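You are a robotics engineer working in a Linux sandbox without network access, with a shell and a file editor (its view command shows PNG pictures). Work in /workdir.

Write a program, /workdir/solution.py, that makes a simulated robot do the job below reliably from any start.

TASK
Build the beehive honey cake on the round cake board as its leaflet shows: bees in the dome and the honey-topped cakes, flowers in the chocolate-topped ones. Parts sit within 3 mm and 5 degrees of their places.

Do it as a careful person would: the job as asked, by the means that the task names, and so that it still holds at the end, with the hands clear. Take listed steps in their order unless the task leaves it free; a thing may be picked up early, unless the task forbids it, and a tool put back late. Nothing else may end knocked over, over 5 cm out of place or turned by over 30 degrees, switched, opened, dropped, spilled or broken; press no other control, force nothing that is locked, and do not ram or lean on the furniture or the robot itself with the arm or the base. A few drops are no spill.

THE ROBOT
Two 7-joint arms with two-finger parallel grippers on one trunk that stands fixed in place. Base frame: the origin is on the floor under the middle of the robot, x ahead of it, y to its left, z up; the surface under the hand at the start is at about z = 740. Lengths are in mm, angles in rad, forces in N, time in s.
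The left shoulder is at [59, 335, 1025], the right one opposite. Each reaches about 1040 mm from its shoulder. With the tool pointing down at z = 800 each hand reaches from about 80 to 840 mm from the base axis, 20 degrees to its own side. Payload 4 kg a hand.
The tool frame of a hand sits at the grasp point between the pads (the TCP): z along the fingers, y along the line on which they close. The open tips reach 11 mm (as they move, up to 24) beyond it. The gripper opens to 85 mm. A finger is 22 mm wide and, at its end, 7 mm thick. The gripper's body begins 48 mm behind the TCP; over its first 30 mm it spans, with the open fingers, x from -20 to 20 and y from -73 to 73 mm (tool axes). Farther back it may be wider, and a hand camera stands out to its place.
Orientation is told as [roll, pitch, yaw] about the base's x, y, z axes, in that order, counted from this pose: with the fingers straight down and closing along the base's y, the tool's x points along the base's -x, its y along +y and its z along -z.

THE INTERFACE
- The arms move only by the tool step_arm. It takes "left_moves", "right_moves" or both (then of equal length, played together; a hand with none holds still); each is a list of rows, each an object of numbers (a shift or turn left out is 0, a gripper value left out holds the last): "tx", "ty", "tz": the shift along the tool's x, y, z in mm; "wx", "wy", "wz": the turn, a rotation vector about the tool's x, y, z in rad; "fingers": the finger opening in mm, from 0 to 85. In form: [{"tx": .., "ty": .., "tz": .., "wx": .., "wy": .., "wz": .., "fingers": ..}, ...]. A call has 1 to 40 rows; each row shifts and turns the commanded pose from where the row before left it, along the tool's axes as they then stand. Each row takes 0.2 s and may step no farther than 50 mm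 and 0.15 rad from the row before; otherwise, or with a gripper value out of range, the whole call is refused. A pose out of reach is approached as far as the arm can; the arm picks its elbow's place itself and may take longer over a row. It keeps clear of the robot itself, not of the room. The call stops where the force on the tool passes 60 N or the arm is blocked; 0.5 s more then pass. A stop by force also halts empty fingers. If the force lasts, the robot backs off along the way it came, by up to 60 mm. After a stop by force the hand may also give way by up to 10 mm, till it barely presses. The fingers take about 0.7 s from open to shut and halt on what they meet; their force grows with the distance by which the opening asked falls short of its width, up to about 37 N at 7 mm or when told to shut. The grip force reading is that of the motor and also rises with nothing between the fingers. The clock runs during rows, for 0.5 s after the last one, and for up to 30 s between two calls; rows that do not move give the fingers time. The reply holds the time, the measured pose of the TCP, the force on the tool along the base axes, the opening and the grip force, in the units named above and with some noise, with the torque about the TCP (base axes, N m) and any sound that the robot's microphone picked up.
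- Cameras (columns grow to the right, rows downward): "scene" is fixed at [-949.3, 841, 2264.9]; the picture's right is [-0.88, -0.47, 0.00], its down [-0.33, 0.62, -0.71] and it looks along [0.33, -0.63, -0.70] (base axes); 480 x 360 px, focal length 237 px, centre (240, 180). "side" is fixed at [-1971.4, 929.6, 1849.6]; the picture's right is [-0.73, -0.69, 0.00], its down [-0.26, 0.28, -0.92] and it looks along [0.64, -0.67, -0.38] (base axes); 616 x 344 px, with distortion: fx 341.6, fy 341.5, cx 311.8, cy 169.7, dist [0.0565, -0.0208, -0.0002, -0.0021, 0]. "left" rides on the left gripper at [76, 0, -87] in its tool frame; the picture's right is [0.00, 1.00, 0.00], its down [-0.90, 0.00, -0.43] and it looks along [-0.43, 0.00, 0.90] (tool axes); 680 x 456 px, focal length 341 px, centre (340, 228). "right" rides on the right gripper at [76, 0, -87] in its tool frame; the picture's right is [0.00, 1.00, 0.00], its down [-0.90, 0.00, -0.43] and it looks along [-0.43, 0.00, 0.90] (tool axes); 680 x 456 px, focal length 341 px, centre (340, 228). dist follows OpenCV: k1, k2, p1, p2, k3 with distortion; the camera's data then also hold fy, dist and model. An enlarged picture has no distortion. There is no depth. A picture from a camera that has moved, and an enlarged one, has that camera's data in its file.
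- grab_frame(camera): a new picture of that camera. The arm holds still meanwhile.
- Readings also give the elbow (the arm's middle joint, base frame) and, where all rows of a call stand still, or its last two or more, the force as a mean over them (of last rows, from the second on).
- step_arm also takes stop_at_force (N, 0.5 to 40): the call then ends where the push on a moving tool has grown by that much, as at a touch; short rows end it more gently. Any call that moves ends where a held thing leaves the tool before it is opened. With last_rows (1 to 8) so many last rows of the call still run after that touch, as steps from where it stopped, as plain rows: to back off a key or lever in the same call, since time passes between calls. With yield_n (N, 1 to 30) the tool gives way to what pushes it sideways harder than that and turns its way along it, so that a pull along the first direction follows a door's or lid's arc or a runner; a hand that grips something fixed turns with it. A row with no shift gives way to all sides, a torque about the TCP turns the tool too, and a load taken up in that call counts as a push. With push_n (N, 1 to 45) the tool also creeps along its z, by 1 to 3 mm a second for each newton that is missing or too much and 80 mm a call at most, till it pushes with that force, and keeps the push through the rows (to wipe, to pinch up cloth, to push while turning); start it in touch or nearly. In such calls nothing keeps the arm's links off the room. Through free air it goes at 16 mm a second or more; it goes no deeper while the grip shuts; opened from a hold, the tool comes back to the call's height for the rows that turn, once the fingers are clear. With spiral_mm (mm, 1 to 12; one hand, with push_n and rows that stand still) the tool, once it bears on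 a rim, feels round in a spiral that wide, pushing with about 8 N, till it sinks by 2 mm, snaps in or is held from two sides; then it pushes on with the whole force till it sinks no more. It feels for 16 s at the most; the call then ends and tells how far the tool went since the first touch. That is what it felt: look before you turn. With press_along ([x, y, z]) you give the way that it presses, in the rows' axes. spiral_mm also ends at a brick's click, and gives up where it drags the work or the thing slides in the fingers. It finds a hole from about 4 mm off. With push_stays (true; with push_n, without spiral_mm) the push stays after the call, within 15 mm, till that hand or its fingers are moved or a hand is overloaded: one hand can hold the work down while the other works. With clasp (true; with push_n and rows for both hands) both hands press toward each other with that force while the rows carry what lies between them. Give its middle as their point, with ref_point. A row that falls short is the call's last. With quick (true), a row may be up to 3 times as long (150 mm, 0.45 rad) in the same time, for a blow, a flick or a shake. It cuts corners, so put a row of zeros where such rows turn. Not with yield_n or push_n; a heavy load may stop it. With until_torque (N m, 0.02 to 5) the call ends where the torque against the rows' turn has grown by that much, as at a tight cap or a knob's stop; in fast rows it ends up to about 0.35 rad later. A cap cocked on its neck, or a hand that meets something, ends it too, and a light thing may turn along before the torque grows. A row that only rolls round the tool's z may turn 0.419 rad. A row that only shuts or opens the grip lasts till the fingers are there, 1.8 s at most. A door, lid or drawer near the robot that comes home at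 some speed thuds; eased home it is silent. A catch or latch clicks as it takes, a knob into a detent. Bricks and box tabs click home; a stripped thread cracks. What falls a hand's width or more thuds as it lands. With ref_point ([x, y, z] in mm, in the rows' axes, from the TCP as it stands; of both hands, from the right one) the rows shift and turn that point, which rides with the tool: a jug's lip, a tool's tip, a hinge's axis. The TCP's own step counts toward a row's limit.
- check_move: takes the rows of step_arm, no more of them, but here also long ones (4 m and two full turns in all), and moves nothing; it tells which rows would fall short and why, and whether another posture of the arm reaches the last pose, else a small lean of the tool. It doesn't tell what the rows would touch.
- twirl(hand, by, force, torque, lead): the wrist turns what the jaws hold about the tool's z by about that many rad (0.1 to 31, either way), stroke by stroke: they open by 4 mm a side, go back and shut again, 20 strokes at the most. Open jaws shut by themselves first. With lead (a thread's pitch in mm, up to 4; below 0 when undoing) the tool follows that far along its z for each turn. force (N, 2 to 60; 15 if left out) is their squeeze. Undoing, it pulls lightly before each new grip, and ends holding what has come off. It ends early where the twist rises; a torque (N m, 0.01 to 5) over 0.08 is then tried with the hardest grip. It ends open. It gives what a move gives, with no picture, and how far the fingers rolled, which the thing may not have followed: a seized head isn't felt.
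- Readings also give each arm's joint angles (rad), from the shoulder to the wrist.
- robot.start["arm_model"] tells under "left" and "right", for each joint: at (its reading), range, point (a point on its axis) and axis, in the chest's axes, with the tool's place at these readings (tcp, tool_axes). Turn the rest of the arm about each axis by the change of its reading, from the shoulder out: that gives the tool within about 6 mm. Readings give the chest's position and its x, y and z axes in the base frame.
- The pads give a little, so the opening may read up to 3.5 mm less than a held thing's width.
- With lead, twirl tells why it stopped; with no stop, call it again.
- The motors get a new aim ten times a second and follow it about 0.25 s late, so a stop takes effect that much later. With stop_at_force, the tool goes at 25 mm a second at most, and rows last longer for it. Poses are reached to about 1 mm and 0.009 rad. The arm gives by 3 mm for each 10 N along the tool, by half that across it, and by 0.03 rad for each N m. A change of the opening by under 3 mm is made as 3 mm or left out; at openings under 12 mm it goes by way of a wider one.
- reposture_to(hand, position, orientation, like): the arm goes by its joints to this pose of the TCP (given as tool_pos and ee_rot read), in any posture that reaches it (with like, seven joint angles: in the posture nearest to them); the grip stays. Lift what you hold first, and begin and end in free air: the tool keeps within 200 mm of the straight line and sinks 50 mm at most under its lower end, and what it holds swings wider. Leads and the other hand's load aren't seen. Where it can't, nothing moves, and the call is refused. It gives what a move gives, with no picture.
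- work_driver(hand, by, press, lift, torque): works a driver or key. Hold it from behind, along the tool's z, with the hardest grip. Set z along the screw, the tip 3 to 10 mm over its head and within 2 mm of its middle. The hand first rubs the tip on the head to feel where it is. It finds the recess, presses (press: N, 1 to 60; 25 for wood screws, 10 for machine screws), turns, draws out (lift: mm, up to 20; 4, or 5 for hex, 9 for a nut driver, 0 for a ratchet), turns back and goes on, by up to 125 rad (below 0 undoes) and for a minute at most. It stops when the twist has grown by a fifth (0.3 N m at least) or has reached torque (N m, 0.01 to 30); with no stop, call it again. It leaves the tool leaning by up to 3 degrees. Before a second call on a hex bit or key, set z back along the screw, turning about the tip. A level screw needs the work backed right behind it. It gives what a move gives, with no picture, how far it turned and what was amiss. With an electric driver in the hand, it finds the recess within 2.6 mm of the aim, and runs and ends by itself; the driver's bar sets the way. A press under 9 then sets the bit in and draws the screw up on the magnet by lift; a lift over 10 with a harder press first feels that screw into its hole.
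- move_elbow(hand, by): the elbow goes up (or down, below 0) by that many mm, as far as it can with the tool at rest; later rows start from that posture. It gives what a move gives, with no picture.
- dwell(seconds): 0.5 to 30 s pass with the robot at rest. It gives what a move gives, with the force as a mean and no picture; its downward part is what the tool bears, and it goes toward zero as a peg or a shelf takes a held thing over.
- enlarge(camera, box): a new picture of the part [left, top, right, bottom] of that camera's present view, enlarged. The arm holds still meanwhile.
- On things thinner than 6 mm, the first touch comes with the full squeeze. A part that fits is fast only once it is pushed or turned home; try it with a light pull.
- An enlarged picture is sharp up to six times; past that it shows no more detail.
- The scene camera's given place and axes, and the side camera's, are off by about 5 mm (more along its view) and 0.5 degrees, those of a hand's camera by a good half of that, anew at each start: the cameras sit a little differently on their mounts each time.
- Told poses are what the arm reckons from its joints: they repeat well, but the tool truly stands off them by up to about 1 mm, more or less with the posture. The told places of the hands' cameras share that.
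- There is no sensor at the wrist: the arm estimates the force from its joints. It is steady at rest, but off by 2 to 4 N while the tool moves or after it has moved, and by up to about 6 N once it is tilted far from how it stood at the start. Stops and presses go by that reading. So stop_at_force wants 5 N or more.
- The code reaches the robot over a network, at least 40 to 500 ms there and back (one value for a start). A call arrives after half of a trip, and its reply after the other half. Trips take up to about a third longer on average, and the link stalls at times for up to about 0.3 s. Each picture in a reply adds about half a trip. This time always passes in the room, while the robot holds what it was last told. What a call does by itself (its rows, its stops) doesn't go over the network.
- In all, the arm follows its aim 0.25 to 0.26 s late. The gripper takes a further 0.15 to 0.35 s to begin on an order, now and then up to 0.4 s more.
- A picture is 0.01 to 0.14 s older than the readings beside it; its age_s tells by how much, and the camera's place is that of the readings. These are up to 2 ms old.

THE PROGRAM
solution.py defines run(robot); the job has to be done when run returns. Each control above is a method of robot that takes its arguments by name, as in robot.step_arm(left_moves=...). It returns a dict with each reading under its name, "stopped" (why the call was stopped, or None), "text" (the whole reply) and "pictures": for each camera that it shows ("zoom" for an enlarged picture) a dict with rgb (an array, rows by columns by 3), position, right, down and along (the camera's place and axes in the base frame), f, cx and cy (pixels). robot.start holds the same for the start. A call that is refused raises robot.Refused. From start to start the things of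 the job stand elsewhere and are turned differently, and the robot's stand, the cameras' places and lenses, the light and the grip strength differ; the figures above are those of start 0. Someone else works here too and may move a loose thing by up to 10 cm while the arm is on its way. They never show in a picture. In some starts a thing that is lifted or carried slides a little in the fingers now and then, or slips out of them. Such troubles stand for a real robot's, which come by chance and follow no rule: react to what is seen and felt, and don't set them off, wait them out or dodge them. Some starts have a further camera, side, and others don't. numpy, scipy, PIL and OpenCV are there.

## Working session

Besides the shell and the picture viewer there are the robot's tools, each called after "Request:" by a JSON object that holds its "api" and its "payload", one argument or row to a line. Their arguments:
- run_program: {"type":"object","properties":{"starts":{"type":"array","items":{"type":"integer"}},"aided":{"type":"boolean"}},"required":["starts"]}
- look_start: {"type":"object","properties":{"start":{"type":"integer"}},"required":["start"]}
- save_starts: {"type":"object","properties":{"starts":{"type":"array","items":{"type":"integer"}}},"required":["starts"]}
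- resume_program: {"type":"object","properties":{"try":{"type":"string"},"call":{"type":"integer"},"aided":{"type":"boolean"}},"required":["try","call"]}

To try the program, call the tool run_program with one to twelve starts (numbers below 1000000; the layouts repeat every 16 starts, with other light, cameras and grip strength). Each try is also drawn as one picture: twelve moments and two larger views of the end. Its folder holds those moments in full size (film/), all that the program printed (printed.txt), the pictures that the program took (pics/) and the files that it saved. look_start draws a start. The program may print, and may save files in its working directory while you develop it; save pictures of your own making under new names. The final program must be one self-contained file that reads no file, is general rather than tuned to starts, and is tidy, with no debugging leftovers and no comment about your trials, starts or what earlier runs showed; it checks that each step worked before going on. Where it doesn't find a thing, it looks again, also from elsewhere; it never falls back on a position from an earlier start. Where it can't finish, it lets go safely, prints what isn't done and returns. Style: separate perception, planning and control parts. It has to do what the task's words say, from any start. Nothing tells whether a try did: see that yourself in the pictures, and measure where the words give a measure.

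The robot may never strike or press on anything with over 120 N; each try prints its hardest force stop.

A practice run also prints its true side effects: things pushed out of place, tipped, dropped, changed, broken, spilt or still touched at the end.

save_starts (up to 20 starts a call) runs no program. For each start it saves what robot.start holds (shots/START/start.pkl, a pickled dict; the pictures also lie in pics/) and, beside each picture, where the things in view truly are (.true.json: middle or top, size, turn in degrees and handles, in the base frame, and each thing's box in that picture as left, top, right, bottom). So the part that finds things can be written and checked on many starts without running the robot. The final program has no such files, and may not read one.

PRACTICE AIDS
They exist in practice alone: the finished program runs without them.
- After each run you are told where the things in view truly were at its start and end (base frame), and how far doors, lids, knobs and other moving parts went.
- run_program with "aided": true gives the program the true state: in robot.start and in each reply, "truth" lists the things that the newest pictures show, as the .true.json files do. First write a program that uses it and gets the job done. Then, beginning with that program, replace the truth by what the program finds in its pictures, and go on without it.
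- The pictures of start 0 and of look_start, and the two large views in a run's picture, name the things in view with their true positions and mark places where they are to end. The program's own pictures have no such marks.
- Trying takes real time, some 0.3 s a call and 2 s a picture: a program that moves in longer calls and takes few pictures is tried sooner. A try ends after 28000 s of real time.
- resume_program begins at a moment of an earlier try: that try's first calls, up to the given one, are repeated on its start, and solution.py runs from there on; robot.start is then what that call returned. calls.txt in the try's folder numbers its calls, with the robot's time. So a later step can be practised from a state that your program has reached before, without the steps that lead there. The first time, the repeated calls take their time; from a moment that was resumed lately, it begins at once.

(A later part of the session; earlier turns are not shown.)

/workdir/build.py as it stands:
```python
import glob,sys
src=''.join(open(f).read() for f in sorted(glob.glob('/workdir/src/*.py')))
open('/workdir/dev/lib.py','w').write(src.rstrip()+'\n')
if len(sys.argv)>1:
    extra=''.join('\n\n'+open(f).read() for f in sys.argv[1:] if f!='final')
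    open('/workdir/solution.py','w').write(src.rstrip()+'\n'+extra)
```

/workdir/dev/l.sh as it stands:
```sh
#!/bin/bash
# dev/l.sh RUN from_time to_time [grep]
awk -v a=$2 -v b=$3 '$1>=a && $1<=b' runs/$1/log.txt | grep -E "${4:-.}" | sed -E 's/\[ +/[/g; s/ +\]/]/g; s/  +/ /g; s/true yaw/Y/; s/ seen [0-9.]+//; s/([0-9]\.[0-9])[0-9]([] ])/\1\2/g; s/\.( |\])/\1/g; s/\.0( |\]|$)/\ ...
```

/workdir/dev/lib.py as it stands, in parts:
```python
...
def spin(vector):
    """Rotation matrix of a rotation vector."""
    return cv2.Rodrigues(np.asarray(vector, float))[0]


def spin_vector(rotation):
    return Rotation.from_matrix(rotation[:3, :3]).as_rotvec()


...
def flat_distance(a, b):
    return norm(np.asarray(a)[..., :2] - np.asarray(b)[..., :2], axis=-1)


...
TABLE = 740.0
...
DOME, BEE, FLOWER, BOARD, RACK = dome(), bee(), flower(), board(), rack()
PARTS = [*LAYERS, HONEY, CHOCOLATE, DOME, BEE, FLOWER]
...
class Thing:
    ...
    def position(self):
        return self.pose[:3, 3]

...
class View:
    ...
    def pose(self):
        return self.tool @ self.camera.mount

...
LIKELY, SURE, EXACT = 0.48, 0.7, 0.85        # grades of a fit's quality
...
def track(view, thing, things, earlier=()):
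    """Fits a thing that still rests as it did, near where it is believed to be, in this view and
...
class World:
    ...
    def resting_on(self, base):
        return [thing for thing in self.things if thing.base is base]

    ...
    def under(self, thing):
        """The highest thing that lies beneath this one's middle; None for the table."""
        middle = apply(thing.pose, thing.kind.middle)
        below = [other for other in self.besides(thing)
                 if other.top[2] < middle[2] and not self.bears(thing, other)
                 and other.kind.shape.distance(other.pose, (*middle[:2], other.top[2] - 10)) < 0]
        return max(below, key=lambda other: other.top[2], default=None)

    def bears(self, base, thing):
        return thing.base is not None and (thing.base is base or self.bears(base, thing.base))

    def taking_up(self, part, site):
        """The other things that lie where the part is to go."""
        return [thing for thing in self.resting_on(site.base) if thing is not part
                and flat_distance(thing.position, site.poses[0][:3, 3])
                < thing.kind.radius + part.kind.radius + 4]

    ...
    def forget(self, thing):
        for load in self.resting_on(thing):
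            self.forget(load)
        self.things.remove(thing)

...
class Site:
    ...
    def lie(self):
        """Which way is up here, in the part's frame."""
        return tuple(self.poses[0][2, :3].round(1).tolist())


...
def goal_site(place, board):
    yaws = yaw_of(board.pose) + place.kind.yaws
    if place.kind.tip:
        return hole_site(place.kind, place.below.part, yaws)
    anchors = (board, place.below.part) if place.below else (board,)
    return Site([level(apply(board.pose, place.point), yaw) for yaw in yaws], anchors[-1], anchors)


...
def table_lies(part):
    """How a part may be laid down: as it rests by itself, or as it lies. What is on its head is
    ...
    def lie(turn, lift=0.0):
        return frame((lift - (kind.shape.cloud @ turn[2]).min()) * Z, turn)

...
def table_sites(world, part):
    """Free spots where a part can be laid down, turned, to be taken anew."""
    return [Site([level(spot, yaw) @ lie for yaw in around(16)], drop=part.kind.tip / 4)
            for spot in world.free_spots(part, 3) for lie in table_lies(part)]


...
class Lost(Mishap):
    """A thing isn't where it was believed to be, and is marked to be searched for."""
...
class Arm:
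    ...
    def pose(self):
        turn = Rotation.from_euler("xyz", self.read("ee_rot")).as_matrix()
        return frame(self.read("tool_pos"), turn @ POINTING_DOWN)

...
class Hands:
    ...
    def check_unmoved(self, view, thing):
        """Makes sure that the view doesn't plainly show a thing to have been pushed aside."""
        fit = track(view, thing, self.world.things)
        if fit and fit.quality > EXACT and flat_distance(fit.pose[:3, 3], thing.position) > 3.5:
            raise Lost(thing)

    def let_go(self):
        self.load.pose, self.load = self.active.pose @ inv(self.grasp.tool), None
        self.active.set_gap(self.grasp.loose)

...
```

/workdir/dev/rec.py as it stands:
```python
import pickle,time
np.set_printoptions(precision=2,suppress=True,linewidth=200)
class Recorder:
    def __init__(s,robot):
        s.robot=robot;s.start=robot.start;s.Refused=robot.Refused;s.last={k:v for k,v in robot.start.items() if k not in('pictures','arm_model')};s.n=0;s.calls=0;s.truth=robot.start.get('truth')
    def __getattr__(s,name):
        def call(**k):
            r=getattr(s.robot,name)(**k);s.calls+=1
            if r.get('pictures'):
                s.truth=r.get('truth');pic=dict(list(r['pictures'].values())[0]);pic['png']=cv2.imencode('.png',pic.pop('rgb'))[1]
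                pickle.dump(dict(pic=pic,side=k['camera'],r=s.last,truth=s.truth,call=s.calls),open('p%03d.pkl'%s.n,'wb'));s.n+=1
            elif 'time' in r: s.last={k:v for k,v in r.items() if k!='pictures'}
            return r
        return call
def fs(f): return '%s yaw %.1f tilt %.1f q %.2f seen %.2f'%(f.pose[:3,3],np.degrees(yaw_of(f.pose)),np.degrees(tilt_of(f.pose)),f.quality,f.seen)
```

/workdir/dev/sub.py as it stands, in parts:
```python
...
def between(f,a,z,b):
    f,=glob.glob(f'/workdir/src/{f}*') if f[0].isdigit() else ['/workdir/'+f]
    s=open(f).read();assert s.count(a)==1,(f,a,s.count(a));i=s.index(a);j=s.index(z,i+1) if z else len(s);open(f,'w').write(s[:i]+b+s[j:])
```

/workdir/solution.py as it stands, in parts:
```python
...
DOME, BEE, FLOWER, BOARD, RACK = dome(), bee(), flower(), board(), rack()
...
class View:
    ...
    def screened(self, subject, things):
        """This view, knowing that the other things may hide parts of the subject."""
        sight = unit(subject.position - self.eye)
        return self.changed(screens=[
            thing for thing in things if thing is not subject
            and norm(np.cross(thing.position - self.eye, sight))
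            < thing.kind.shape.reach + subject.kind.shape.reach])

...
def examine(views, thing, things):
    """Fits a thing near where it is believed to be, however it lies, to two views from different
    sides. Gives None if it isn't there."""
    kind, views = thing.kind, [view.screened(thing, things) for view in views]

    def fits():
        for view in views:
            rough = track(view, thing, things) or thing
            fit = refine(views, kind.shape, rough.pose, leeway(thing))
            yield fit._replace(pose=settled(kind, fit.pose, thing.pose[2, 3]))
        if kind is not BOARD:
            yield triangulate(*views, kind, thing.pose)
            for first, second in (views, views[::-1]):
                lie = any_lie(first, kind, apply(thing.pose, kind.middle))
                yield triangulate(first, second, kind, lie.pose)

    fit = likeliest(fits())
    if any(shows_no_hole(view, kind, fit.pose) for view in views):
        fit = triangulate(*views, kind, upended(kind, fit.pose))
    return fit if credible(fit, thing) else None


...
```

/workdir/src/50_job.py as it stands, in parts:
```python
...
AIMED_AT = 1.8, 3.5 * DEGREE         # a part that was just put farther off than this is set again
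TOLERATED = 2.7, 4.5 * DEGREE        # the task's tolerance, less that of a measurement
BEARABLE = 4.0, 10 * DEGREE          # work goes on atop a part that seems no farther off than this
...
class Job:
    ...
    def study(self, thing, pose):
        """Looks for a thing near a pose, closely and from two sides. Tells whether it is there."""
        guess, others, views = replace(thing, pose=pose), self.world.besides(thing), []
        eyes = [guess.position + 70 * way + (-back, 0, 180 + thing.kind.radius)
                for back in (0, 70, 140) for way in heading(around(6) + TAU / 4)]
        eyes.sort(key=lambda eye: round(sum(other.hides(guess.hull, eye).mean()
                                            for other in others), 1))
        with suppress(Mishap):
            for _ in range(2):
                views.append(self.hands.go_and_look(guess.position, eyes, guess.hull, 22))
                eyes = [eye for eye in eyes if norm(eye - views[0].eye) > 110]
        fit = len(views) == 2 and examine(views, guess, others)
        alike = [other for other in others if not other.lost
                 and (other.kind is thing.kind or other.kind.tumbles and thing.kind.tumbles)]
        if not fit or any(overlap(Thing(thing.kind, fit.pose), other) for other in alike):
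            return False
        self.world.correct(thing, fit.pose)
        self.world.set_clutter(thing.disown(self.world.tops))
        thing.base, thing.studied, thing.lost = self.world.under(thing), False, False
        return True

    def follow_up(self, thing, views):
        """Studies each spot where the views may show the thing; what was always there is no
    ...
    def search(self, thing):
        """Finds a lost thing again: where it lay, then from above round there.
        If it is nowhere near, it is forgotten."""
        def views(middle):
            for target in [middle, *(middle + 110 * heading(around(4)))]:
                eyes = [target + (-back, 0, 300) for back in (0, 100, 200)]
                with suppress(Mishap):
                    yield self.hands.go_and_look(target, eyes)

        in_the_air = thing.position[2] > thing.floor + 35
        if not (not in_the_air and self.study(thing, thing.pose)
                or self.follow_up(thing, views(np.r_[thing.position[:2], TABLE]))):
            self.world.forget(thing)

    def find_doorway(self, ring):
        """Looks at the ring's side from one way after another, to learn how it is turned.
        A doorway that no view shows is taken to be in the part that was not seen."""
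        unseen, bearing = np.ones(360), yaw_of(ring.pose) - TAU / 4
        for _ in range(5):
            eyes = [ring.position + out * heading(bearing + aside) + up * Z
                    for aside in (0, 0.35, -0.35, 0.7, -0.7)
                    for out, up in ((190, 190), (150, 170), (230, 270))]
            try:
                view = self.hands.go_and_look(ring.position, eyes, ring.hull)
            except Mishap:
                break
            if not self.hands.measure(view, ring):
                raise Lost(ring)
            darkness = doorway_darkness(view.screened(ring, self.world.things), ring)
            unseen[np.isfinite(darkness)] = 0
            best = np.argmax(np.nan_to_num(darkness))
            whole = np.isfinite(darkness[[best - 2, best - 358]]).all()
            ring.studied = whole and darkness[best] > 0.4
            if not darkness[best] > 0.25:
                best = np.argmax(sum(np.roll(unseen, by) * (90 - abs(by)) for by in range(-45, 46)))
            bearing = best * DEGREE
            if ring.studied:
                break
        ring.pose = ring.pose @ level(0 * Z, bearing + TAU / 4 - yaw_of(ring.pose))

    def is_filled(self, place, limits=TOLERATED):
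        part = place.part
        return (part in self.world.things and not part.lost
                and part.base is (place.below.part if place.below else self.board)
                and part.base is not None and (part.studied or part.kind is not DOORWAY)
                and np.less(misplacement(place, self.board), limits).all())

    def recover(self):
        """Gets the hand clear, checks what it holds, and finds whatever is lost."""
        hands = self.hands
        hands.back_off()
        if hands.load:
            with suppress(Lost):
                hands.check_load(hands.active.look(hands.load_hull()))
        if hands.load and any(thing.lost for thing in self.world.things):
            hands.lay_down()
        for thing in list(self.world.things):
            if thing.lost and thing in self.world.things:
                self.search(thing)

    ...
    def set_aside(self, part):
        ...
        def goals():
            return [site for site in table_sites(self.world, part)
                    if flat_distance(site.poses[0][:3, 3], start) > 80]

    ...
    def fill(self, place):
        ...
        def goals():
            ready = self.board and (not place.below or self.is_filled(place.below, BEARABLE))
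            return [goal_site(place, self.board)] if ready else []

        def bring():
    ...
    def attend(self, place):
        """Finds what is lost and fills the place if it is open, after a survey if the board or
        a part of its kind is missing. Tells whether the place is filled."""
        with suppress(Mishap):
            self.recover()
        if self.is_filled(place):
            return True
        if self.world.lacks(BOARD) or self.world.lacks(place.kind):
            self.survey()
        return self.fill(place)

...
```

```bash
cd /workdir && grep -n 'check_unmoved' src/*.py solution.py; grep -l STATE dev/* 2>/dev/null; ls runs/037_start233/ck1[4-7]*
```

```text
src/44_hands.py:111:    def check_unmoved(self, view, thing):
src/44_hands.py:140:                self.check_unmoved(view, layer)
solution.py:1947:    def check_unmoved(self, view, thing):
solution.py:1976:                self.check_unmoved(view, layer)
dev/_state.py
dev/log.py
dev/state.py
runs/037_start233/ck141.pkl
runs/037_start233/ck161.pkl
runs/037_start233/ck178.pkl
```

```bash
cd /workdir && cat dev/state.py; head -c 200 dev/_state.py
```

```text
import sys
open('/workdir/dev/_state.py','w').write('STATE=%r\n'%open(f'/workdir/runs/{sys.argv[1]}/ck{sys.argv[2]}.pkl','rb').read())
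STATE=b'\x80\x04\x95T\x0f\x00\x00\x00\x00\x00\x00}\x94(\x8c\x06things\x94]\x94((K\x01\x8c\x16numpy._core.multiarray\x94\x8c\x0c_reconstruct\x94\x93\x94\x8c\x05numpy\x94\x8c\x07ndarray\x94\x93\x94K\x00
```

```bash
cd /workdir && python3 dev/state.py 037_start233 161 && python3 build.py dev/_state.py dev/rec.py dev/log.py && grep -c '^STATE=' solution.py
```

```text
1
```

Request:
{"api": "resume_program", "payload": {
  "try": "037_start233",
  "call": 161
}}

```text
start 233: the program ran to its end; ended at 1834 s after 790 calls; force stops 0; side effects: none; picture: runs/038_start233/film.png
truly, at the start (base frame, mm): round cake board middle [655.0, 150.0, 753.0], turned -90.0 degrees; doorway cake layer middle [404.0, 487.0, 748.0], turned -83.0 degrees; widest plain cake layer middle [613.0, 392.0, 748.0], turned -89.0 degrees; wide cake layer middle [854.0, 495.0, 748.0], turned -77.0 degrees; medium cake layer middle [430.0, 343.0, 748.0], turned -113.0 degrees; narrow cake layer middle [792.0, -358.0, 748.0], turned 23.0 degrees; solid cake layer middle [806.0, -147.0, 748.0], turned -69.0 degrees; glazed cake dome middle [777.0, -241.0, 751.0], turned -171.0 degrees; honey-topped comb cake middle [621.0, -49.0, 756.0], turned -114.0 degrees; chocolate-topped comb cake middle [700.0, -88.0, 756.0], turned -103.0 degrees; honey-topped comb cake middle [696.0, -168.0, 756.0], turned 10.0 degrees; chocolate-topped comb cake middle [466.0, 31.0, 756.0], turned 29.0 degrees; honey-topped comb cake middle [463.0, -120.0, 756.0], turned -153.0 degrees; chocolate-topped comb cake middle [918.0, -141.0, 756.0], turned 12.0 degrees; sugar bee middle [638.0, -237.0, 747.0], turned -119.0 degrees; sugar flower middle [780.0, -21.0, 756.0], turned -20.0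 degrees
truly, at the end (base frame, mm): round cake board middle [655.0, 150.0, 753.0], turned -90.0 degrees; doorway cake layer middle [656.0, 151.0, 768.0], turned -90.0 degrees; widest plain cake layer middle [658.0, 151.0, 784.0], turned -101.0 degrees; wide cake layer middle [655.0, 150.0, 800.0], turned -42.0 degrees; medium cake layer middle [655.0, 151.0, 816.0], turned -111.0 degrees; narrow cake layer middle [655.0, 150.0, 832.0], turned 98.0 degrees; solid cake layer middle [655.0, 150.0, 848.0], turned -9.0 degrees; glazed cake dome middle [656.0, 150.0, 867.0], turned -82.0 degrees; honey-topped comb cake middle [440.0, -99.0, 756.0], turned 128.0 degrees; chocolate-topped comb cake middle [659.0, -60.0, 756.0], turned 172.0 degrees; honey-topped comb cake middle [460.0, 240.0, 756.0], turned 22.0 degrees; chocolate-topped comb cake middle [420.0, -200.0, 756.0], turned 45.0 degrees; honey-topped comb cake middle [541.0, 321.0, 756.0], turned -158.0 degrees; chocolate-topped comb cake middle [380.0, 299.0, 756.0], turned -23.0 degrees; sugar bee middle [655.0, 150.0, 877.0], turned -89.0 degrees; sugar flower middle [633.0, -171.0, 746.0], turned -17.0 degrees
medium layer: the wide layer isn't where it was
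sugar bee: the sugar bee isn't where it was
sugar flower: the sugar flower isn't where it was
sugar flower: the sugar flower isn't where it was
sugar bee: the sugar bee isn't where it was
sugar bee: the sugar bee isn't where it was
sugar flower: the sugar flower isn't where it was
Not in place: 1 x doorway layer, 3 x honey-topped cake, 3 x chocolate-topped cake, 3 x sugar bee, 3 x sugar flower
```

```bash
cd /workdir && dev/l.sh 038_start233 0 9000 'INSPECT|STUDY|PLAN|MISHAP|FILL.*False|LAID|detect' | cut -c1-170 | awk 'NR<=10 || NR>=30'
```

```text
 281 c2 PLAN medium layer [657 144 808] 0s left cost 0 w17 lean 0 az -15 cam- > goal lean 0 az -15 cam-
 295 c12 MISHAP the wide layer isn't where it was
 306 c17 LAID DOWN
 314 c21 STUDY p7 0s wide laye [656 150 792] [663.7 156.4 792] yaw 15 tilt 0 q 0.9 
 324 c25 STUDY p9 0s medium la [560 380 740] [560.4 380.4 740.4] yaw -14.9 tilt 0 q 1 
 324 c25 FILL 3 medium layer False
 324 c25 PLAN wide layer [664 156 792] 0s left cost 0 w26.4 lean 0 az -15 cam- > goal lean 0 az -15 cam-
 347 c41 PLAN medium layer [560 380 740] 0s left cost 0 w17 lean 0 az 0 cam- > goal lean 0 az -15 cam-
 374 c60 PLAN narrow layer [792 -358 740] 0s right cost 0.6 w74 lean 26 az -45 cam^ > goal lean 26 az 30 cam^
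 404 c76 PLAN solid layer [807 -146 740] 0s right cost 0.6 w58 lean 26 az -15 cam^ > goal lean 26 az 45 cam^
1120 c444 INSPECT !2.9/1.1 2.7/0 0.3/0 0.2/0 0.4/0 0.1/0 0.6/0 0.8/0.7 0.7/0.1 0.6/0.4 0.4/0.2 0.8/0 1.3/0.9 0.2/1.5 0.2/1.7 0.2/0.6 0.1/1.9 0.2/0.2 0.4/0.1 0.1/0.3
1133 c448 STUDY p145 1s doorway l [658 151 760] [656.9 151.6 760] yaw -91.2 tilt 0 q 0.8 
1133 c448 PLAN sugar bee [655 150 884] 1s None
1141 c450 PLAN sugar bee [655 150 884] 1s None
1141 c450 PLAN sugar bee [655 150 884] 1s None
1141 c450 PLAN sugar bee [734 196 798] 1s left cost 7.5 w22.9 lean 0 az 1 cam- > hold lean 1 az 90 cam-
1180 c471 PLAN sugar bee [734 196 798] 0s left cost 3 w22.9 lean 62 az -89 cam^ > goal lean 28 az 134 camv
1216 c489 MISHAP the sugar bee isn't where it was
1227 c493 STUDY p157 0s sugar bee [432 145 747] [432.5 144.9 747] yaw 50.6 tilt 89.2 q 0.9 
1227 c493 PLAN honey-topped cake [734 196 760] 9s left cost 2.2 w44 lean 15 az 1 cam^ > goal lean 15 az -143 cam^
1273 c512 PLAN sugar bee [655 150 884] 1s None
1280 c513 PLAN sugar bee [655 150 884] 1s None
1280 c513 PLAN sugar flower [655 241 802] 0s left cost 2.7 w22.9 lean 62 az -90 cam^ > goal lean 10 az 135 camv
1319 c535 MISHAP the sugar flower isn't where it was
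1329 c539 STUDY p170 0s sugar flo [461 3 750] [461.5 2.2 750] yaw -56.2 tilt 71.8 q 0.8 
1329 c539 PLAN chocolate-topped cake [655 241 760] 0s left cost 0.6 w44 lean 0 az 60 cam- > goal lean 0 az -45 cam-
1369 c559 PLAN sugar bee [655 150 884] 1s None
1378 c561 PLAN sugar bee [655 150 884] 1s None
1378 c561 PLAN sugar flower [734 105 802] 1s left cost 7.3 w22.2 lean 15 az 0 cam^ > hold lean 15 az -78 cam^
1408 c577 PLAN sugar flower [735 105 802] 0s right cost 3.1 w22.9 lean 62 az 84 cam^ > goal lean 35 az -23 camv
1449 c597 MISHAP the sugar flower isn't where it was
1456 c601 STUDY p187 3s sugar flo [480 80 750] NONE 
1471 c609 STUDY p191 2s sugar flo [466 60 760] [460.7 60.1 749.3] yaw 5.1 tilt 72.1 q 0.9 
1471 c609 PLAN chocolate-topped cake [734 105 760] 0s left cost 1.9 w44 lean 15 az -0 cam^ > goal lean 15 az -37 cam^
1511 c628 PLAN sugar bee [655 150 884] 1s None
1518 c629 PLAN sugar bee [655 150 884] 1s None
1518 c629 PLAN sugar bee [655 60 798] 1s right cost 7 w13.6 lean 15 az 90 cam^ > hold lean 14 az 15 cam^
1548 c646 PLAN sugar bee [655 60 798] 0s right cost 2.9 w22.9 lean 62 az 105 cam^ > goal lean 29 az -135 camv
1582 c666 MISHAP the sugar bee isn't where it was
1588 c670 STUDY p208 17s sugar bee [380 -18 747] [380.3 -18.8 747] yaw 118.9 tilt 91 q 0.7 
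1588 c670 PLAN honey-topped cake [656 60 760] 0s right cost 0.6 w44 lean 15 az 61 cam^ > goal lean 15 az 52 cam^
1633 c686 PLAN sugar bee [655 150 884] 1s None
1640 c687 PLAN sugar bee [655 150 884] 1s None
1640 c687 PLAN sugar bee [576 196 798] 1s left cost 7.1 w22.9 lean 0 az 1 cam- > hold lean 1 az 90 cam-
1673 c705 PLAN sugar bee [577 196 798] 0s left cost 3.5 w22.9 lean 62 az -90 cam^ > goal lean 28 az 135 camv
1706 c723 MISHAP the sugar bee isn't where it was
1717 c727 STUDY p225 0s sugar bee [379 57 747] [378.9 57.3 747] yaw 51.6 tilt 89.7 q 0.9 
1717 c727 PLAN honey-topped cake [577 196 760] 0s left cost 0.9 w44 lean 0 az 0 cam- > goal lean 0 az -7 cam-
1746 c746 PLAN sugar bee [655 150 884] 1s None
1753 c748 PLAN sugar bee [655 150 884] 1s None
1753 c748 PLAN sugar flower [576 106 802] 0s right cost 2.7 w22.2 lean 62 az 108 cam^ > goal lean 19 az -79 camv
1784 c766 MISHAP the sugar flower isn't where it was
1792 c770 STUDY p237 2s sugar flo [640 -160 750] [643.2 -165.6 748.8] yaw 10.7 tilt 72.8 q 0.9 
1792 c770 PLAN chocolate-topped cake [576 106 760] 0s right cost 0.6 w44 lean 15 az 59 cam^ > goal lean 15 az 67 cam^
1824 c788 PLAN sugar bee [655 150 884] 1s None
1834 c790 PLAN sugar bee [655 150 884] 1s None
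1834 c790 FILL 0 doorway layer False
1834 c790 PLAN sugar bee [655 150 884] 1s None
1834 c790 PLAN sugar bee [655 150 884] 1s None
1834 c790 FILL 0 doorway layer False
1834 c790 PLAN sugar bee [655 150 884] 1s None
1834 c790 PLAN sugar bee [655 150 884] 1s None
1834 c790 FILL 0 doorway layer False
1834 c790 PLAN sugar bee [655 150 884] 1s None
1834 c790 PLAN sugar bee [655 150 884] 1s None
1834 c790 FILL 0 doorway layer False
1834 c790 PLAN sugar bee [655 150 884] 1s None
1834 c790 PLAN sugar bee [655 150 884] 1s None
1834 c790 FILL 0 doorway layer False
1834 c790 PLAN sugar bee [655 150 884] 1s None
1834 c790 PLAN sugar bee [655 150 884] 1s None
1834 c790 FILL 0 doorway layer False
```

```bash
cd /workdir && sed -n 58,300p src/34_steps.py
```

```text
def table_lies(part):
    """How a part may be laid down: as it rests by itself, or as it lies. What is on its head is
    righted some way and left to settle; the dome so far that the hand needs room beneath it."""
    def lie(turn, lift=0.0):
        return frame((lift - (kind.shape.cloud @ turn[2]).min()) * Z, turn)

    kind, tilt, now = part.kind, tilt_of(part.pose), part.pose[:3, :3]
    if tilt < 0.6:
        return [next(rest for rest in kind.rests if not kind.tip or rest[2, 2] < 0.8)]
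    if tilt < 1.9:
        return [lie(now)] if kind.tip else [lie(now), kind.rests[0]]
    if kind.tip:
        axis = unit(swing(now[:, 2], Z))
        return [lie(spin(angle * axis) @ now) for angle in np.minimum(tilt - 1.2, (1.45, 1.1))]
    left, lift = (TAU / 2 - 2 * LEANS[-1], 26) if kind is DOME else (TAU / 4, 0)
    return [lie(now), kind.rests[0],
            *(lie(spin(left * Y) @ spin(yaw * Z), lift) for yaw in around(6))]


def table_sites(world, part):
    """Free spots where a part can be laid down, turned, to be taken anew."""
    return [Site([level(spot, yaw) @ lie for yaw in around(16)], drop=part.kind.tip / 4)
            for spot in world.free_spots(part, 3) for lie in table_lies(part)]


def closing_along(axis, lean):
    """The rotation of a tool that closes along a level axis and leans about it."""
    return spin(lean * axis) @ np.c_[np.cross(Z, axis), axis, -Z]


def pinch_on(cloud, axis, origin):
    """Where fingers that close along a level axis meet a cloud of points round an origin."""
    along = cloud @ axis
    near, far = (cloud[abs(along - end) < 0.3].mean(0) for end in (along.min(), along.max()))
    centre, spread = (near + far) / 2, norm(np.cross(far - near, axis)) / 2
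    return Pinch(centre, axis, np.ptp(along), spread,
                 0.4 * spread + 0.25 * flat_distance(centre, origin))


def pinches(kind, pose, count):
    """The level lines along which the fingers can close on a topper's head, or on a cake:
    across its flats or, if it has fallen over, its corners too."""
    sideways = pose[:3, 0] if abs(pose[2, 2]) > 0.8 else np.cross(Z, pose[:3, 2])
    first = np.arctan2(sideways[1], sideways[0])
    if kind.tip:
        head = apply(pose, np.vstack([piece.vertices for piece in kind.shape.pieces[:-1]]))
        return [pinch_on(head, axis, pose[:3, 3]) for axis in heading(first + around(count) / 2)]
    centre, yaws = apply(pose, kind.waist * Z), kind.yaws[:len(kind.yaws) // 2]
    if pose[2, 2] > 0.8:
        return [Pinch(centre, axis, 2 * kind.radius, 0, 0) for axis in heading(first + yaws)]
    spans = [(yaw, 2 * kind.radius) for yaw in yaws]
    if kind.shows_yaw:
        spans += [(yaw + TAU / 12, width / np.cos(TAU / 12)) for yaw, width in spans]
    return [Pinch(centre, unit(pose[:3, :3] @ heading(yaw) * (1, 1, 0)), width, 0, 0)
            for yaw, width in spans if abs(pose[2, :3] @ heading(yaw)) < 0.3]


def inner_grasps(kind):
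    """Ways to hold a ring with the backs of the fingers against the wall of its hole."""
    axes = [axis for axis in heading(around(24)) if kind is not DOORWAY or abs(axis[1]) < 0.72]
    for axis, (lean, (ahead, up), (aside, behind)) in itertools.product(axes, RING_HOLDS):
        width = 2 * (np.sqrt(kind.bore ** 2 - aside ** 2) - behind)
        for signed in {lean, -lean}:
            turn = closing_along(axis, signed * DEGREE)
            tip = ahead * unit(turn[:, 2] * (1, 1, 0)) + up * Z
            yield Grasp(frame(tip - fingertip(width) * turn[:, 2], turn), width,
                        max(width - 2 * FINGER_PLAY - 1, 0), lean / 20)


def spares_stick(kind, grasp):
    """Whether a topper's stick stays clear of the pads."""
    x, y, z = apply(inv(grasp.tool), np.outer(np.linspace(-7, -kind.tip, 12), Z)).T
    beside, between = abs(x) > 14, abs(y) < grasp.width / 2 - 2.5
    return (beside | between | (z > fingertip(grasp.width) + 2)).all()


def outer_grasps(kind, pose, floor, count=10):
    """Ways to hold a part between the fingers, for each pinch and each lean of the tool."""
    back = inv(pose)
    for pinch in pinches(kind, pose, count):
        bite = min(kind.bite, pinch.centre[2] - floor - PAD_LIFT - 0.1)
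        gaps = pinch.width, pinch.width + 2 * FINGER_PLAY
        for axis, lean in itertools.product((pinch.axis, -pinch.axis), np.r_[LEANS, -LEANS[1:]]):
            if lean and pinch.spread > 4.2:
                continue
            turn, sine, cosine = closing_along(axis, lean), abs(np.sin(lean)), np.cos(lean)
            depth = max(bite / (sine + cosine), (bite - 11 * sine) / cosine)
            if lean:
                offsets = [(np.sign(-turn[2, 0]) * (11 - (bite - depth * cosine) / sine), 0)]
            else:
                offsets = [(share * (9.5 - pinch.spread), abs(share))
                           for share in ((0, -0.5, 0.5, -1, 1) if kind.tip else (0,))]
            for offset, cost in offsets:
                point = pinch.centre - turn @ (offset, 0, fingertip(pinch.width) - depth)
                grasp = Grasp(back @ frame(point, turn), *gaps, pinch.cost + cost + abs(lean))
                if not kind.tip or spares_stick(kind, grasp):
                    yield grasp


def makeshift_grasps(topper):
    """Holds on a topper that lies far off or against something. The pads close on whatever comes
    between them, be that only one end of it, or the point of its stick."""
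    rim, origin = topper.footprint, topper.position
    rim = rim[rim[:, 2] > topper.floor + PAD_LIFT]
    foot = np.r_[origin[:2], max(topper.floor + PAD_LIFT, origin[2] - 8)]
    for axis, lean in itertools.product(heading(around(40)), (0, 0.7, -0.7)):
        turn, across = closing_along(axis, lean), np.cross(Z, axis)
        for offset in np.arange(-15, 16, 1.5):
            tip = foot + offset * across + 11 * abs(np.sin(lean)) * Z
            x, _, z = ((rim - tip) @ turn).T
            beside = np.maximum(abs(x) - 11, z if lean else -np.inf)
            if beside.min() > -3:
                continue
            pinch = pinch_on(rim[beside < 1], axis, origin)
            sure = pinch_on(rim[beside < -1.5] * (1, 1, 0), axis, origin)
            slope, skew = (pinch.width - sure.width) / 2.5, 2 * sure.spread / max(sure.width, 1)
            high = pinch.centre[2] > topper.floor + 4.5
            if high and sure.width > 10 and slope < 0.6 and skew < 0.3:
                point = tip + turn @ (0, (pinch.centre - tip) @ axis, -fingertip(pinch.width))
                cost = 2.5 + 2 * pinch.cost + 6 * (slope + skew) + 3 * abs(lean)
                yield Grasp(inv(topper.pose) @ frame(point, turn), pinch.width,
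                            pinch.width + 2 * FINGER_PLAY, cost)


def grasps_of(kind, pose, floor):
    """Ways to hold a part that rests so, with the tool's pose in the part's frame."""
    return inner_grasps(kind) if kind.held_inside else outer_grasps(kind, pose, floor)


def efforts(world, arms, part, site, grasps):
    """The costs of taking the part from a site and of putting it there, by arm, pose and grasp."""
    if not grasps:
        return np.empty((2, len(arms), len(site.poses), 0))
    widths = np.array([grasp.width for grasp in grasps])
    tools = np.array(site.poses)[:, None] @ np.array([grasp.tool for grasp in grasps])
    drops = np.maximum(site.floor + PAD_LIFT - pad_bottom(tools, widths), 0)
    tools[..., 2, 3] += drops
    hovering = tools.copy()
    hovering[..., 2, 3] += HOVER
    costs = np.array([arm.linkage.strain(tools) + arm.linkage.strain(hovering) for arm in arms]) / 2
    flattest = -0.2 if part.kind is DOME and site.lie[2] < 1 else -0.4
    costs[:, (drops > site.drop + 0.6) | (tools[..., 2, 2] > flattest)] = np.inf
    tried = np.nonzero(np.isfinite(costs).any(0))
    gaps, which = np.unique([round(grasp.loose) for grasp in grasps], return_inverse=True)
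    pads, bodies = (placed(tools[tried], np.array([balls(gap) for gap in gaps])[which[tried[1]]])
                    for balls in (pad_balls, body_balls))
    room = np.min([world.room(pads, [part, site.base]), world.room(bodies, [part]) - 2,
                   headroom(bodies) - 2], axis=0)
    sight = unit(tools[tried][:, :3, :3] @ (-76, 0, 107))
    cramped = np.interp(room, (0.3, 2, 5, 10, 20), (5, 3, 1.2, 0.3, 0), np.inf)
    costs[:, tried[0], tried[1]] += cramped + np.interp(-sight[:, 2], (0, 0.2, 0.7), (3, 0.8, 0))
    return np.where(drops > 0.6, np.inf, costs), costs + 0.12 * drops + site.cost


def first_holds(world, arms, part):
    """The grasps by which a part can be taken from where it is, and their costs by arm.
    A topper that lies where it is hard to get at is offered the best of many more."""
    kind, here = part.kind, Site([part.pose], part.base)
    grasps, most = list(grasps_of(kind, part.pose, part.floor)), None
    costs = efforts(world, arms, part, here, grasps)[0][:, 0]
    if kind.tip and tilt_of(part.pose) > 1 and (costs.min(0) < 2).sum() < 8:
        grasps, most = [*outer_grasps(kind, part.pose, part.floor, 60), *makeshift_grasps(part)], 99
        costs = efforts(world, arms, part, here, grasps)[0][:, 0]
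    totals = costs.min(0) + [grasp.cost for grasp in grasps]
    chosen = [index for index in np.argsort(totals)[:most] if totals[index] < np.inf]
    return [grasps[index] for index in chosen], costs[:, chosen]


def ranked_steps(world, arms, part, goals, stops, holds):
    """The next transfer of a part that is to reach one of the goal sites, perhaps by way of the
    stops, in the order of the whole chain's cost. It begins with one of the holds."""
    kind, sites, grasps, opening = part.kind, [*goals, *stops], list(holds[0]), holds[1]
    if not grasps:
        return []
    meant_for = [None] * len(grasps)
    for lie, site in {site.lie: site for site in stops}.items():
        grasps += [grasp for grasp in grasps_of(kind, site.poses[0], site.floor) if grasp.cost < 2]
        meant_for += [lie] * (len(grasps) - len(meant_for))
    takes, puts = (np.concatenate(costs, axis=1) for costs in
                   zip(*(efforts(world, arms, part, site, grasps) for site in sites)))
    puts += [grasp.cost for grasp in grasps]
    targets = [(site, pose) for site in sites for pose in site.poses]
    lies = [site.lie for site, _ in targets]
    takes[:, [[lie != meant for meant in meant_for] for lie in lies]] = np.inf
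    remaining = np.array([0 if site in goals else np.inf for site, _ in targets])
    for _ in range(3):
        onward = (puts + remaining[:, None]).min(1, keepdims=True)
        remaining = np.minimum(remaining, STEP_COST + (takes + onward).min((0, 2)))
    totals = opening[:, None] + (puts + remaining[:, None])[..., :opening.shape[1]]
    best = zip(*np.unravel_index(np.argsort(totals, axis=None)[:400], totals.shape))
    return [Step(arms[a], grasps[g], *targets[t], totals[a, t, g])
            for a, t, g in best if totals[a, t, g] < np.inf]


def laden_balls(kind, grasp):
    """Balls that cover the hand and the part in it."""
    load = apply(inv(grasp.tool), kind.shape.hull.vertices)
    return np.vstack([hand_balls(grasp.width), np.c_[load, np.ones(len(load))]])


def letting_go(site, pose, grasp):
    """The tool's pose when it lets a part go over that pose, with the pads clear of the floor."""
    tool = pose @ grasp.tool
    return shifted(tool, max(0.5, site.floor + PAD_LIFT - pad_bottom(tool, grasp.width)) * Z)


def workable(world, part, step, held):
    """Whether the arm's joints can go through the whole transfer."""
    arm, grasp, joints, start = step.arm, step.grasp, step.arm.joints, step.arm.aim
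    legs = [(part.pose @ grasp.tool, hand_balls(grasp.loose)),
            (letting_go(step.site, step.pose, grasp), laden_balls(part.kind, grasp))]
    for tool, balls in legs[held:]:
        hover, margin = shifted(tool, HOVER * Z), 0.05 if held else 0.12
        found = route(world, arm.linkage, joints, start, hover, balls, [part], margin)
        if not found or arm.linkage.follow(found[1], glide(hover, tool, 20), 0.05) is None:
            return False
        joints, start = found[1], hover
    return True


def plan_step(world, arms, part, goals, grip=None, made=(), failed=()):
    """The best workable transfer toward the goals, or None. The grip is (arm, grasp) if the part
    is held. Stops are only weighed if going straight is awkward. Further stops after those made,
    and grasps like those that failed, come last."""
    def cost(step):
        turns = [norm(spin_vector(inv(other.grasp.tool) @ step.grasp.tool)) for other in failed]
        return (step.cost + 1.5 * np.less(turns, 0.3).sum() + len(made) * (step.site not in goals)
                + 0.4 * step.arm.at_home)

    if grip:
        holds = [grip[1]], np.array([[0 if arm is grip[0] else np.inf] for arm in arms])
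    else:
        holds = first_holds(world, arms, part)
    holders, best = holder_sites(world, part), None
    for stops, enough in (([], 1), (holders, 2), (holders + table_sites(world, part), 0)):
        steps = sorted(ranked_steps(world, arms, part, goals, stops, holds), key=cost)
        steps = [step for step in steps[:12] + steps[12::12] if not best or cost(step) < cost(best)]
        best = next((step for step in steps if workable(world, part, step, grip is not None)), best)
        if best and cost(best) < enough * (STEP_COST + 1):
            break
    return best
```

```bash
cd /workdir && export OMP_NUM_THREADS=1 && python3 -m dev.basechk 038_start233; dev/l.sh 038_start233 1112 1135 | cut -c1-160; for r in 033_start214 033_start213 033_start216 033_start209 033_start212 037_start224 037_start226 037_start231 037_start234 037_start235; do echo $r $(grep INSPECT runs/$r/log.txt | cut -d' ' -f3-12); done; grep -n 'POCKET' src/10_kit.py; grep -n 'class Thing' -A62 src/10_kit.py
```

```text
038_start233 wide 5:10.2/q0.97 wides14:2.9/q0.93 wides15:2.9/q0.97 wide 20:0.2/q0.97 wide 21:0.1/q0.97 mediu25:NONE mediu26:0.3/q1.00 narro30:0.2/q1.00 narro31:0.4/q1.00 solid35:0.7/q1.00 solid36:0.7/q0.93
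1115 c439 p140 board [655.8 149.7 766] yaw -89.9 tilt 0 q 0.6 d [0.1 -0.7 0] 
1115 c440 p141 honey-top [733.9 195.8 760] yaw 30.8 tilt 0 q 1 d [-0.1 -0.2 0] 
1115 c440 p141 sugar bee [734 195.6 798] yaw -88.9 tilt 1.4 q 0.9 d [0 0.2 0] 
1120 c442 p142 board [655.4 150.3 766] yaw -90.1 tilt 0 q 0.6 d [-0.4 0.7 0] 
1120 c443 p143 doorway l [658.2 151.1 760] yaw -91.2 tilt 0 q 1 d [2.5 1 0] 
1120 c443 p143 widest pl [658 150.9 776] yaw -15.1 tilt 0 q 0.9 d [0.1 -0.2 0] 
1120 c443 p143 wide laye [655.6 150.1 792] yaw 14.9 tilt 0 q 1 d [-2.4 -0.9 0] 
1120 c443 p143 medium la [655.3 150.5 808] yaw -30.1 tilt 0 q 1 d [-0.2 -0.3 0] 
1120 c443 p143 narrow la [655.8 150.3 824] yaw 74.9 tilt 0 q 1 d [-0.2 0 0] 
1120 c443 p143 solid lay [655.3 150.3 840] yaw 59.9 tilt 0 q 1 d [0.2 0.1 0] 
1120 c443 p143 dome [655.9 150 856] yaw 89.9 tilt 0 q 1 d [0.3 -0.1 0] 
1120 c444 p144 sugar bee [655.8 149.8 884] yaw -88.7 tilt 0.5 q 0.9 d [-0.2 -0.1 0] 
1120 c444 INSPECT !2.9/1.1 2.7/0 0.3/0 0.2/0 0.4/0 0.1/0 0.6/0 0.8/0.7 0.7/0.1 0.6/0.4 0.4/0.2 0.8/0 1.3/0.9 0.2/1.5 0.2/1.7 0.2/0.6 0.1/1.9 0.2/0.2 0.4/0.1 0.1
1133 c448 p145 doorway l [656.4 150.9 760] yaw -91.2 tilt 0 q 0.9 d [-1.8 -0.2 0] 
1133 c448 p146 doorway l [656.9 151.7 760] yaw -91.2 tilt 0 q 0.9 d [-1.3 0.6 0] 
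1133 c448 STUDY p145 1s doorway l [658 151 760] [656.9 151.6 760] yaw -91.2 tilt 0 q 0.8 
1133 c448 PLAN sugar bee [655 150 884] 1s None
033_start214 INSPECT 0.4/0.8 0.4/0.0 0.3/0.0 0.3/0.0 0.1/0.0 0.1/0.0 0.8/0.0 0.6/0.2 0.3/0.3
033_start213 INSPECT 0.5/1.2 0.5/0.0 0.2/0.0 0.3/0.0 0.1/0.0 0.5/0.0 0.5/0.0 0.3/0.1 0.5/0.4
033_start216 INSPECT 0.3/1.2 0.3/0.0 0.1/0.0 0.4/0.0 0.1/0.0 0.7/0.0 0.2/0.0 0.6/0.2 0.7/0.5
033_start209 INSPECT 0.4/0.8 0.4/0.0 0.7/0.0 0.3/0.0 0.6/0.0 0.4/0.0 0.1/0.0 0.2/0.7 1.0/0.0
033_start212 c559 INSPECT 0.1/3.1 0.1/0.0 0.4/0.0 0.3/0.0 0.5/0.0 0.3/0.0 0.7/0.0 0.4/0.2
037_start224 c562 INSPECT 0.5/0.2 0.5/0.0 0.2/0.0 0.7/0.0 0.8/0.0 0.9/0.0 0.4/0.0 0.9/0.4
037_start226 INSPECT 0.6/1.1 1.2/0.0 0.5/0.0 0.6/0.0 0.7/0.0 0.6/0.0 0.7/0.0 1.2/0.5 0.4/0.1
037_start231 c536 INSPECT 0.4/1.2 0.3/0.0 0.3/0.0 0.1/0.0 0.4/0.0 0.7/0.0 0.6/0.0 0.6/0.2
037_start234 INSPECT 0.4/0.2 0.3/0.0 0.6/0.0 0.2/0.0 0.8/0.0 0.6/0.0 0.7/0.0 0.5/0.1 0.3/0.4
037_start235 INSPECT 0.7/1.8 0.7/0.0 0.4/0.0 0.2/0.0 0.5/0.0 0.3/0.0 0.6/0.0 0.1/0.1 1.0/0.1
6:BOARD_HEIGHT, POCKET_CIRCLE, POCKET_DEPTH = 26, 91, 6
244:                  *(Piece(hexagon((23.3, -1.2)) + POCKET_CIRCLE * way, BRIGHT, -1, 36)
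331:    hive = [Place(DOORWAY, -POCKET_DEPTH * Z)]
334:    honeys, chocolates = ([Place(kind, POCKET_CIRCLE * heading(angle * DEGREE) - POCKET_DEPTH * Z)
269:class Thing:
270-    kind: Kind
271-    pose: np.ndarray
272-    base: "Thing" = None     # what it was put on or into; None on the table
273-    studied: bool = False    # whether its doorway was seen since it last moved
274-    lost: bool = False       # whether it has to be searched for
275-
276-    @property
277-    def position(self):
278-        return self.pose[:3, 3]
279-
280-    @property
281-    def hull(self):
282-        return apply(self.pose, self.kind.shape.hull.vertices)
283-
284-    @property
285-    def footprint(self):
286-        """Points close together all round each of its pieces, as seen from above."""
287-        clouds = [apply(self.pose, piece.vertices) for piece in self.kind.shape.pieces]
288-        loops = [cloud[cv2.convexHull(np.float32(cloud[:, :2]), returnPoints=False).ravel()]
289-                 for cloud in clouds]
290-        return np.vstack([np.vstack(np.linspace(loop, np.roll(loop, 1, 0), 24)) for loop in loops])
291-
292-    @property
293-    def top(self):
294-        return apply(self.pose, self.kind.height * Z)
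295-
296-    @property
297-    def floor(self):
298-        """The height of what it rests on."""
299-        return TABLE if self.base is None else self.base.top[2]
300-
301-    @property
302-    def in_hole(self):
303-        """Whether it is a topper that sits in the hole of a cake."""
304-        return bool(self.kind.tip and self.base and tilt_of(self.pose) < 0.2
305-                    and norm(self.position - self.base.top - self.kind.seat * Z) < 4)
306-
307-    def hides(self, points, eye):
308-        back = inv(self.pose)
309-        return self.kind.shape.hull.hides(apply(back, points), apply(back, eye))
310-
311-    def disown(self, points):
312-        """Those of the measured points that are too far off to lie on it."""
313-        return points[self.kind.shape.distance(self.pose, points) > 14]
314-
315-
316-@dataclass(eq=False)
317-class Place:
318-    """Where the leaflet wants a part, in the board's frame, and the part chosen for it."""
319-    kind: Kind
320-    point: np.ndarray
321-    below: "Place" = None
322-    part: Thing = None
323-
324-
325-def leaflet():
326-    """All places in the leaflet's order: the hive from the bottom up, the honey-topped cakes,
327-    the chocolate-topped ones, the bees and the flowers. All parts are turned like the board."""
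328-    def atop(place, kind):
329-        return Place(kind, place.point + (place.kind.height + kind.seat) * Z, place)
330-
331-    hive = [Place(DOORWAY, -POCKET_DEPTH * Z)]
```

```bash
cd /workdir && export OMP_NUM_THREADS=1 && cat > /tmp/e.py <<'EOF'
from dev.sub import *
between('44', '    def check_unmoved(', '    def let_go(', '''    def check_unmoved(self, view, thing, limit):
        """Makes sure that the view doesn't plainly show a thing pushed aside beyond the limit."""
        fit = track(view, thing, self.world.things)
        if fit and fit.quality > SURE and flat_distance(fit.pose[:3, 3], thing.position) > limit:
            raise Lost(thing)

''')
sub('44', 'self.check_unmoved(view, layer)', 'self.check_unmoved(view, layer, 1.5 + play)')
sub('32', '''    def taking_up(self''', '''    def is_covered(self, part):
        """Whether a part has to be there, as it bears a thing that is not lost."""
        return part.kind in PARTS and any(self.bears(part, thing) and not thing.lost
                                          for thing in self.things)

    def taking_up(self''')
sub('50', '''        thing.base, thing.studied, thing.lost = self.world.under(thing), False, False
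''', '''        thing.base, thing.lost = self.world.under(thing), False
        thing.studied = thing.studied and self.world.is_covered(thing)
''')
between('50', '''        """Finds a lost thing again''', '        def views(middle)', '''        """Finds a lost thing again: where it lay, then from above round there. If it is neither
        near nor hidden beneath its load, it is forgotten."""
''')
between('50', '        if not (not in_the_air', '    def find_doorway', '''        if not in_the_air and self.study(thing, thing.pose) or self.world.is_covered(thing):
            thing.lost = False
        elif not self.follow_up(thing, views(np.r_[thing.position[:2], TABLE])):
            self.world.forget(thing)

''')
sub('50', '''    def recover(self):
''', '''    def can_stay(self, place):
        """Whether a place's part sits well enough. A cake that is still bare is easily reset."""
        bare = not (place.kind.tip or self.world.resting_on(place.part))
        return self.is_filled(place, AIMED_AT if bare else TOLERATED)

    def can_bear(self, place):
        """Whether what a place's part is to rest on is ready for it."""
        if not place.below:
            return self.board is not None
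        if place.kind.tip:
            return self.is_filled(place.below, BEARABLE)
        return self.can_stay(place.below)

    def recover(self):
''')
sub('50', '''            ready = self.board and (not place.below or self.is_filled(place.below, BEARABLE))
            return [goal_site(place, self.board)] if ready else []
''', '''            return [goal_site(place, self.board)] if self.can_bear(place) else []
''')
sub('50', '''        if self.is_filled(place):
            return True
        if self.world.lacks''', '''        if self.can_stay(place):
            return True
        if self.world.lacks''')
sub('50', 'table_sites(self.world, part)', 'table_sites(self.world, part, aslant=True)')
between('34', 'def table_lies(part):', '    def lie(turn', '''def table_lies(part, aslant):
    """How a part may be laid down: as it rests by itself, or as it lies; a topper also aslant, if
    it may tip over. What is on its head is righted some way and left to settle; the dome so far
    that the hand needs room beneath it."""
''')
sub('34', '''        return [next(rest for rest in kind.rests if not kind.tip or rest[2, 2] < 0.8)]
''', '''        rest = next(rest for rest in kind.rests if not kind.tip or rest[2, 2] < 0.8)
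        return [rest, lie(spin(spin_vector(rest) / 2))] if kind.tip and aslant else [rest]
''')
sub('34', 'def table_sites(world, part):', 'def table_sites(world, part, aslant=False):')
sub('34', 'for lie in table_lies(part)]', 'for lie in table_lies(part, aslant)]')
EOF
PYTHONPATH=. python3 /tmp/e.py && python3 build.py && awk 'length>100' src/*.py; python3 -c "
from dev.lib import *
for k in (BEE,FLOWER): print([np.degrees(spin_vector(r)).round() for r in k.rests])"; head -3 runs/038_start233/calls.txt; tail -2 runs/038_start233/calls.txt; ls runs/038_start233/ck[34]*; grep -n 'def is_filled' -A7 src/50_job.py
```

```text
[array([90.,  0.,  0.]), array([89., 18., 18.]), array([85., 35., 35.]), array([78., 52., 52.]), array([69., 69., 69.]), array([57., 86., 86.]), array([ 42., 101., 101.]), array([ 23., 115., 115.]), array([  0., 127., 127.]), array([  23., -115., -115.]), array([  42., -101., -101.]), array([ 57., -86., -86.]), array([ 69., -69., -69.]), array([ 78., -52., -52.]), array([ 85., -35., -35.]), array([ 89., -18., -18.]), array([-90.,  -0.,  -0.]), array([-89., -18.,  18.]), array([-85., -35.,  35.]), array([-78., -52.,  52.]), array([-69., -69.,  69.]), array([-57., -86.,  86.]), array([ -42., -101.,  101.]), array([ -23., -115.,  115.]), array([  -0., -127.,  127.]), array([ -23.,  115., -115.]), array([ -42.,  101., -101.]), array([-57.,  86., -86.]), array([-69.,  69., -69.]), array([-78.,  52., -52.]), array([-85.,  35., -35.]), array([-89.,  18., -18.]), array([0., 0., 0.]), array([ 0.,  0., 30.]), array([ 0.,  0., 60.]), array([ 0.,  0., 90.]), array([  0.,   0., 120.]), array([  0.,   0., 150.]), array([  0.,   0., 180.]), array([  -0.,   -0., -150.]), array([  -0.,   -0., -120.]), array([ -0.,  -0., -90.]), array([  0.,   0., -60.]), array([  0.,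   0., -30.])]
[array([0., 0., 0.]), array([ 0.,  0., 18.]), array([ 0.,  0., 36.]), array([ 0.,  0., 54.]), array([ 0., 72.,  0.]), array([-14.,  71.,  19.]), array([-28.,  68.,  39.]), array([-42.,  63.,  58.]), array([-56.,  56.,  77.]), array([-69.,  46.,  95.]), array([-82.,  34., 113.]), array([-94.,  19., 130.]), array([-106.,    0.,  146.]), array([  94.,   19., -130.]), array([  82.,   34., -113.]), array([ 69.,  46., -95.]), array([ 56.,  56., -77.]), array([ 42.,  63., -58.]), array([ 28.,  68., -39.]), array([ 14.,  71., -19.]), array([23., 69., 31.]), array([ 9., 74., 50.]), array([-6., 77., 69.]), array([-22.,  78.,  88.]), array([-39.,  77., 106.]), array([-58.,  73., 123.]), array([-77.,  66., 140.]), array([  87.,  -49., -136.]), array([  87.,  -28., -120.]), array([  85.,  -10., -103.]), array([ 80.,   6., -84.]), array([ 74.,  21., -66.]), array([ 66.,  34., -47.]), array([ 57.,  45., -27.]), array([47., 55., -8.]), array([35., 63., 12.])]
1 0.2 s grab_frame
2 0.6 s grab_frame
3 0.9 s enlarge
950 1831.1 s step_arm
951 1834.0 s reposture_to
runs/038_start233/ck302.pkl
runs/038_start233/ck322.pkl
runs/038_start233/ck339.pkl
runs/038_start233/ck355.pkl
runs/038_start233/ck371.pkl
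runs/038_start233/ck388.pkl
runs/038_start233/ck406.pkl
runs/038_start233/ck41.pkl
runs/038_start233/ck448.pkl
runs/038_start233/ck450.pkl
runs/038_start233/ck471.pkl
runs/038_start233/ck493.pkl
143:    def is_filled(self, place, limits=TOLERATED):
144-        part = place.part
145-        return (part in self.world.things and not part.lost
146-                and part.base is (place.below.part if place.below else self.board)
147-                and part.base is not None and (part.studied or part.kind is not DOORWAY)
148-                and np.less(misplacement(place, self.board), limits).all())
149-
150-    def can_stay(self, place):
```

```bash
cd /workdir && export OMP_NUM_THREADS=1 && cat > /tmp/e.py <<'EOF'
from dev.sub import *
sub('27', '''    sides. Gives None if it isn't there."""
    kind, views = thing.kind, [view.screened(thing, things) for view in views]
''', '''    sides; one that bears a load can only have slid. Gives None if it isn't there."""
    kind, views = thing.kind, [view.screened(thing, things) for view in views]
    laden = any(other.base is thing and not other.lost for other in things)
''')
sub('27', '''        if kind is not BOARD:
            yield triangulate''', '''        if kind is not BOARD and not laden:
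            yield triangulate''')
EOF
PYTHONPATH=. python3 /tmp/e.py && python3 dev/state.py 038_start233 406 && python3 build.py dev/_state.py dev/rec.py dev/log.py && grep -n 'laden = ' solution.py; sed -n 567p runs/038_start233/calls.txt; grep ' c406 PLAN' runs/038_start233/log.txt
```

```text
1047:    laden = any(other.base is thing and not other.lost for other in things)
567 1058.8 s enlarge
1058 c406 PLAN sugar flower [781. -21. 768.] 0s left cost 1.3 w22.2 lean 26 az -39 cam^ > goal lean 25 az 38 cam^
```

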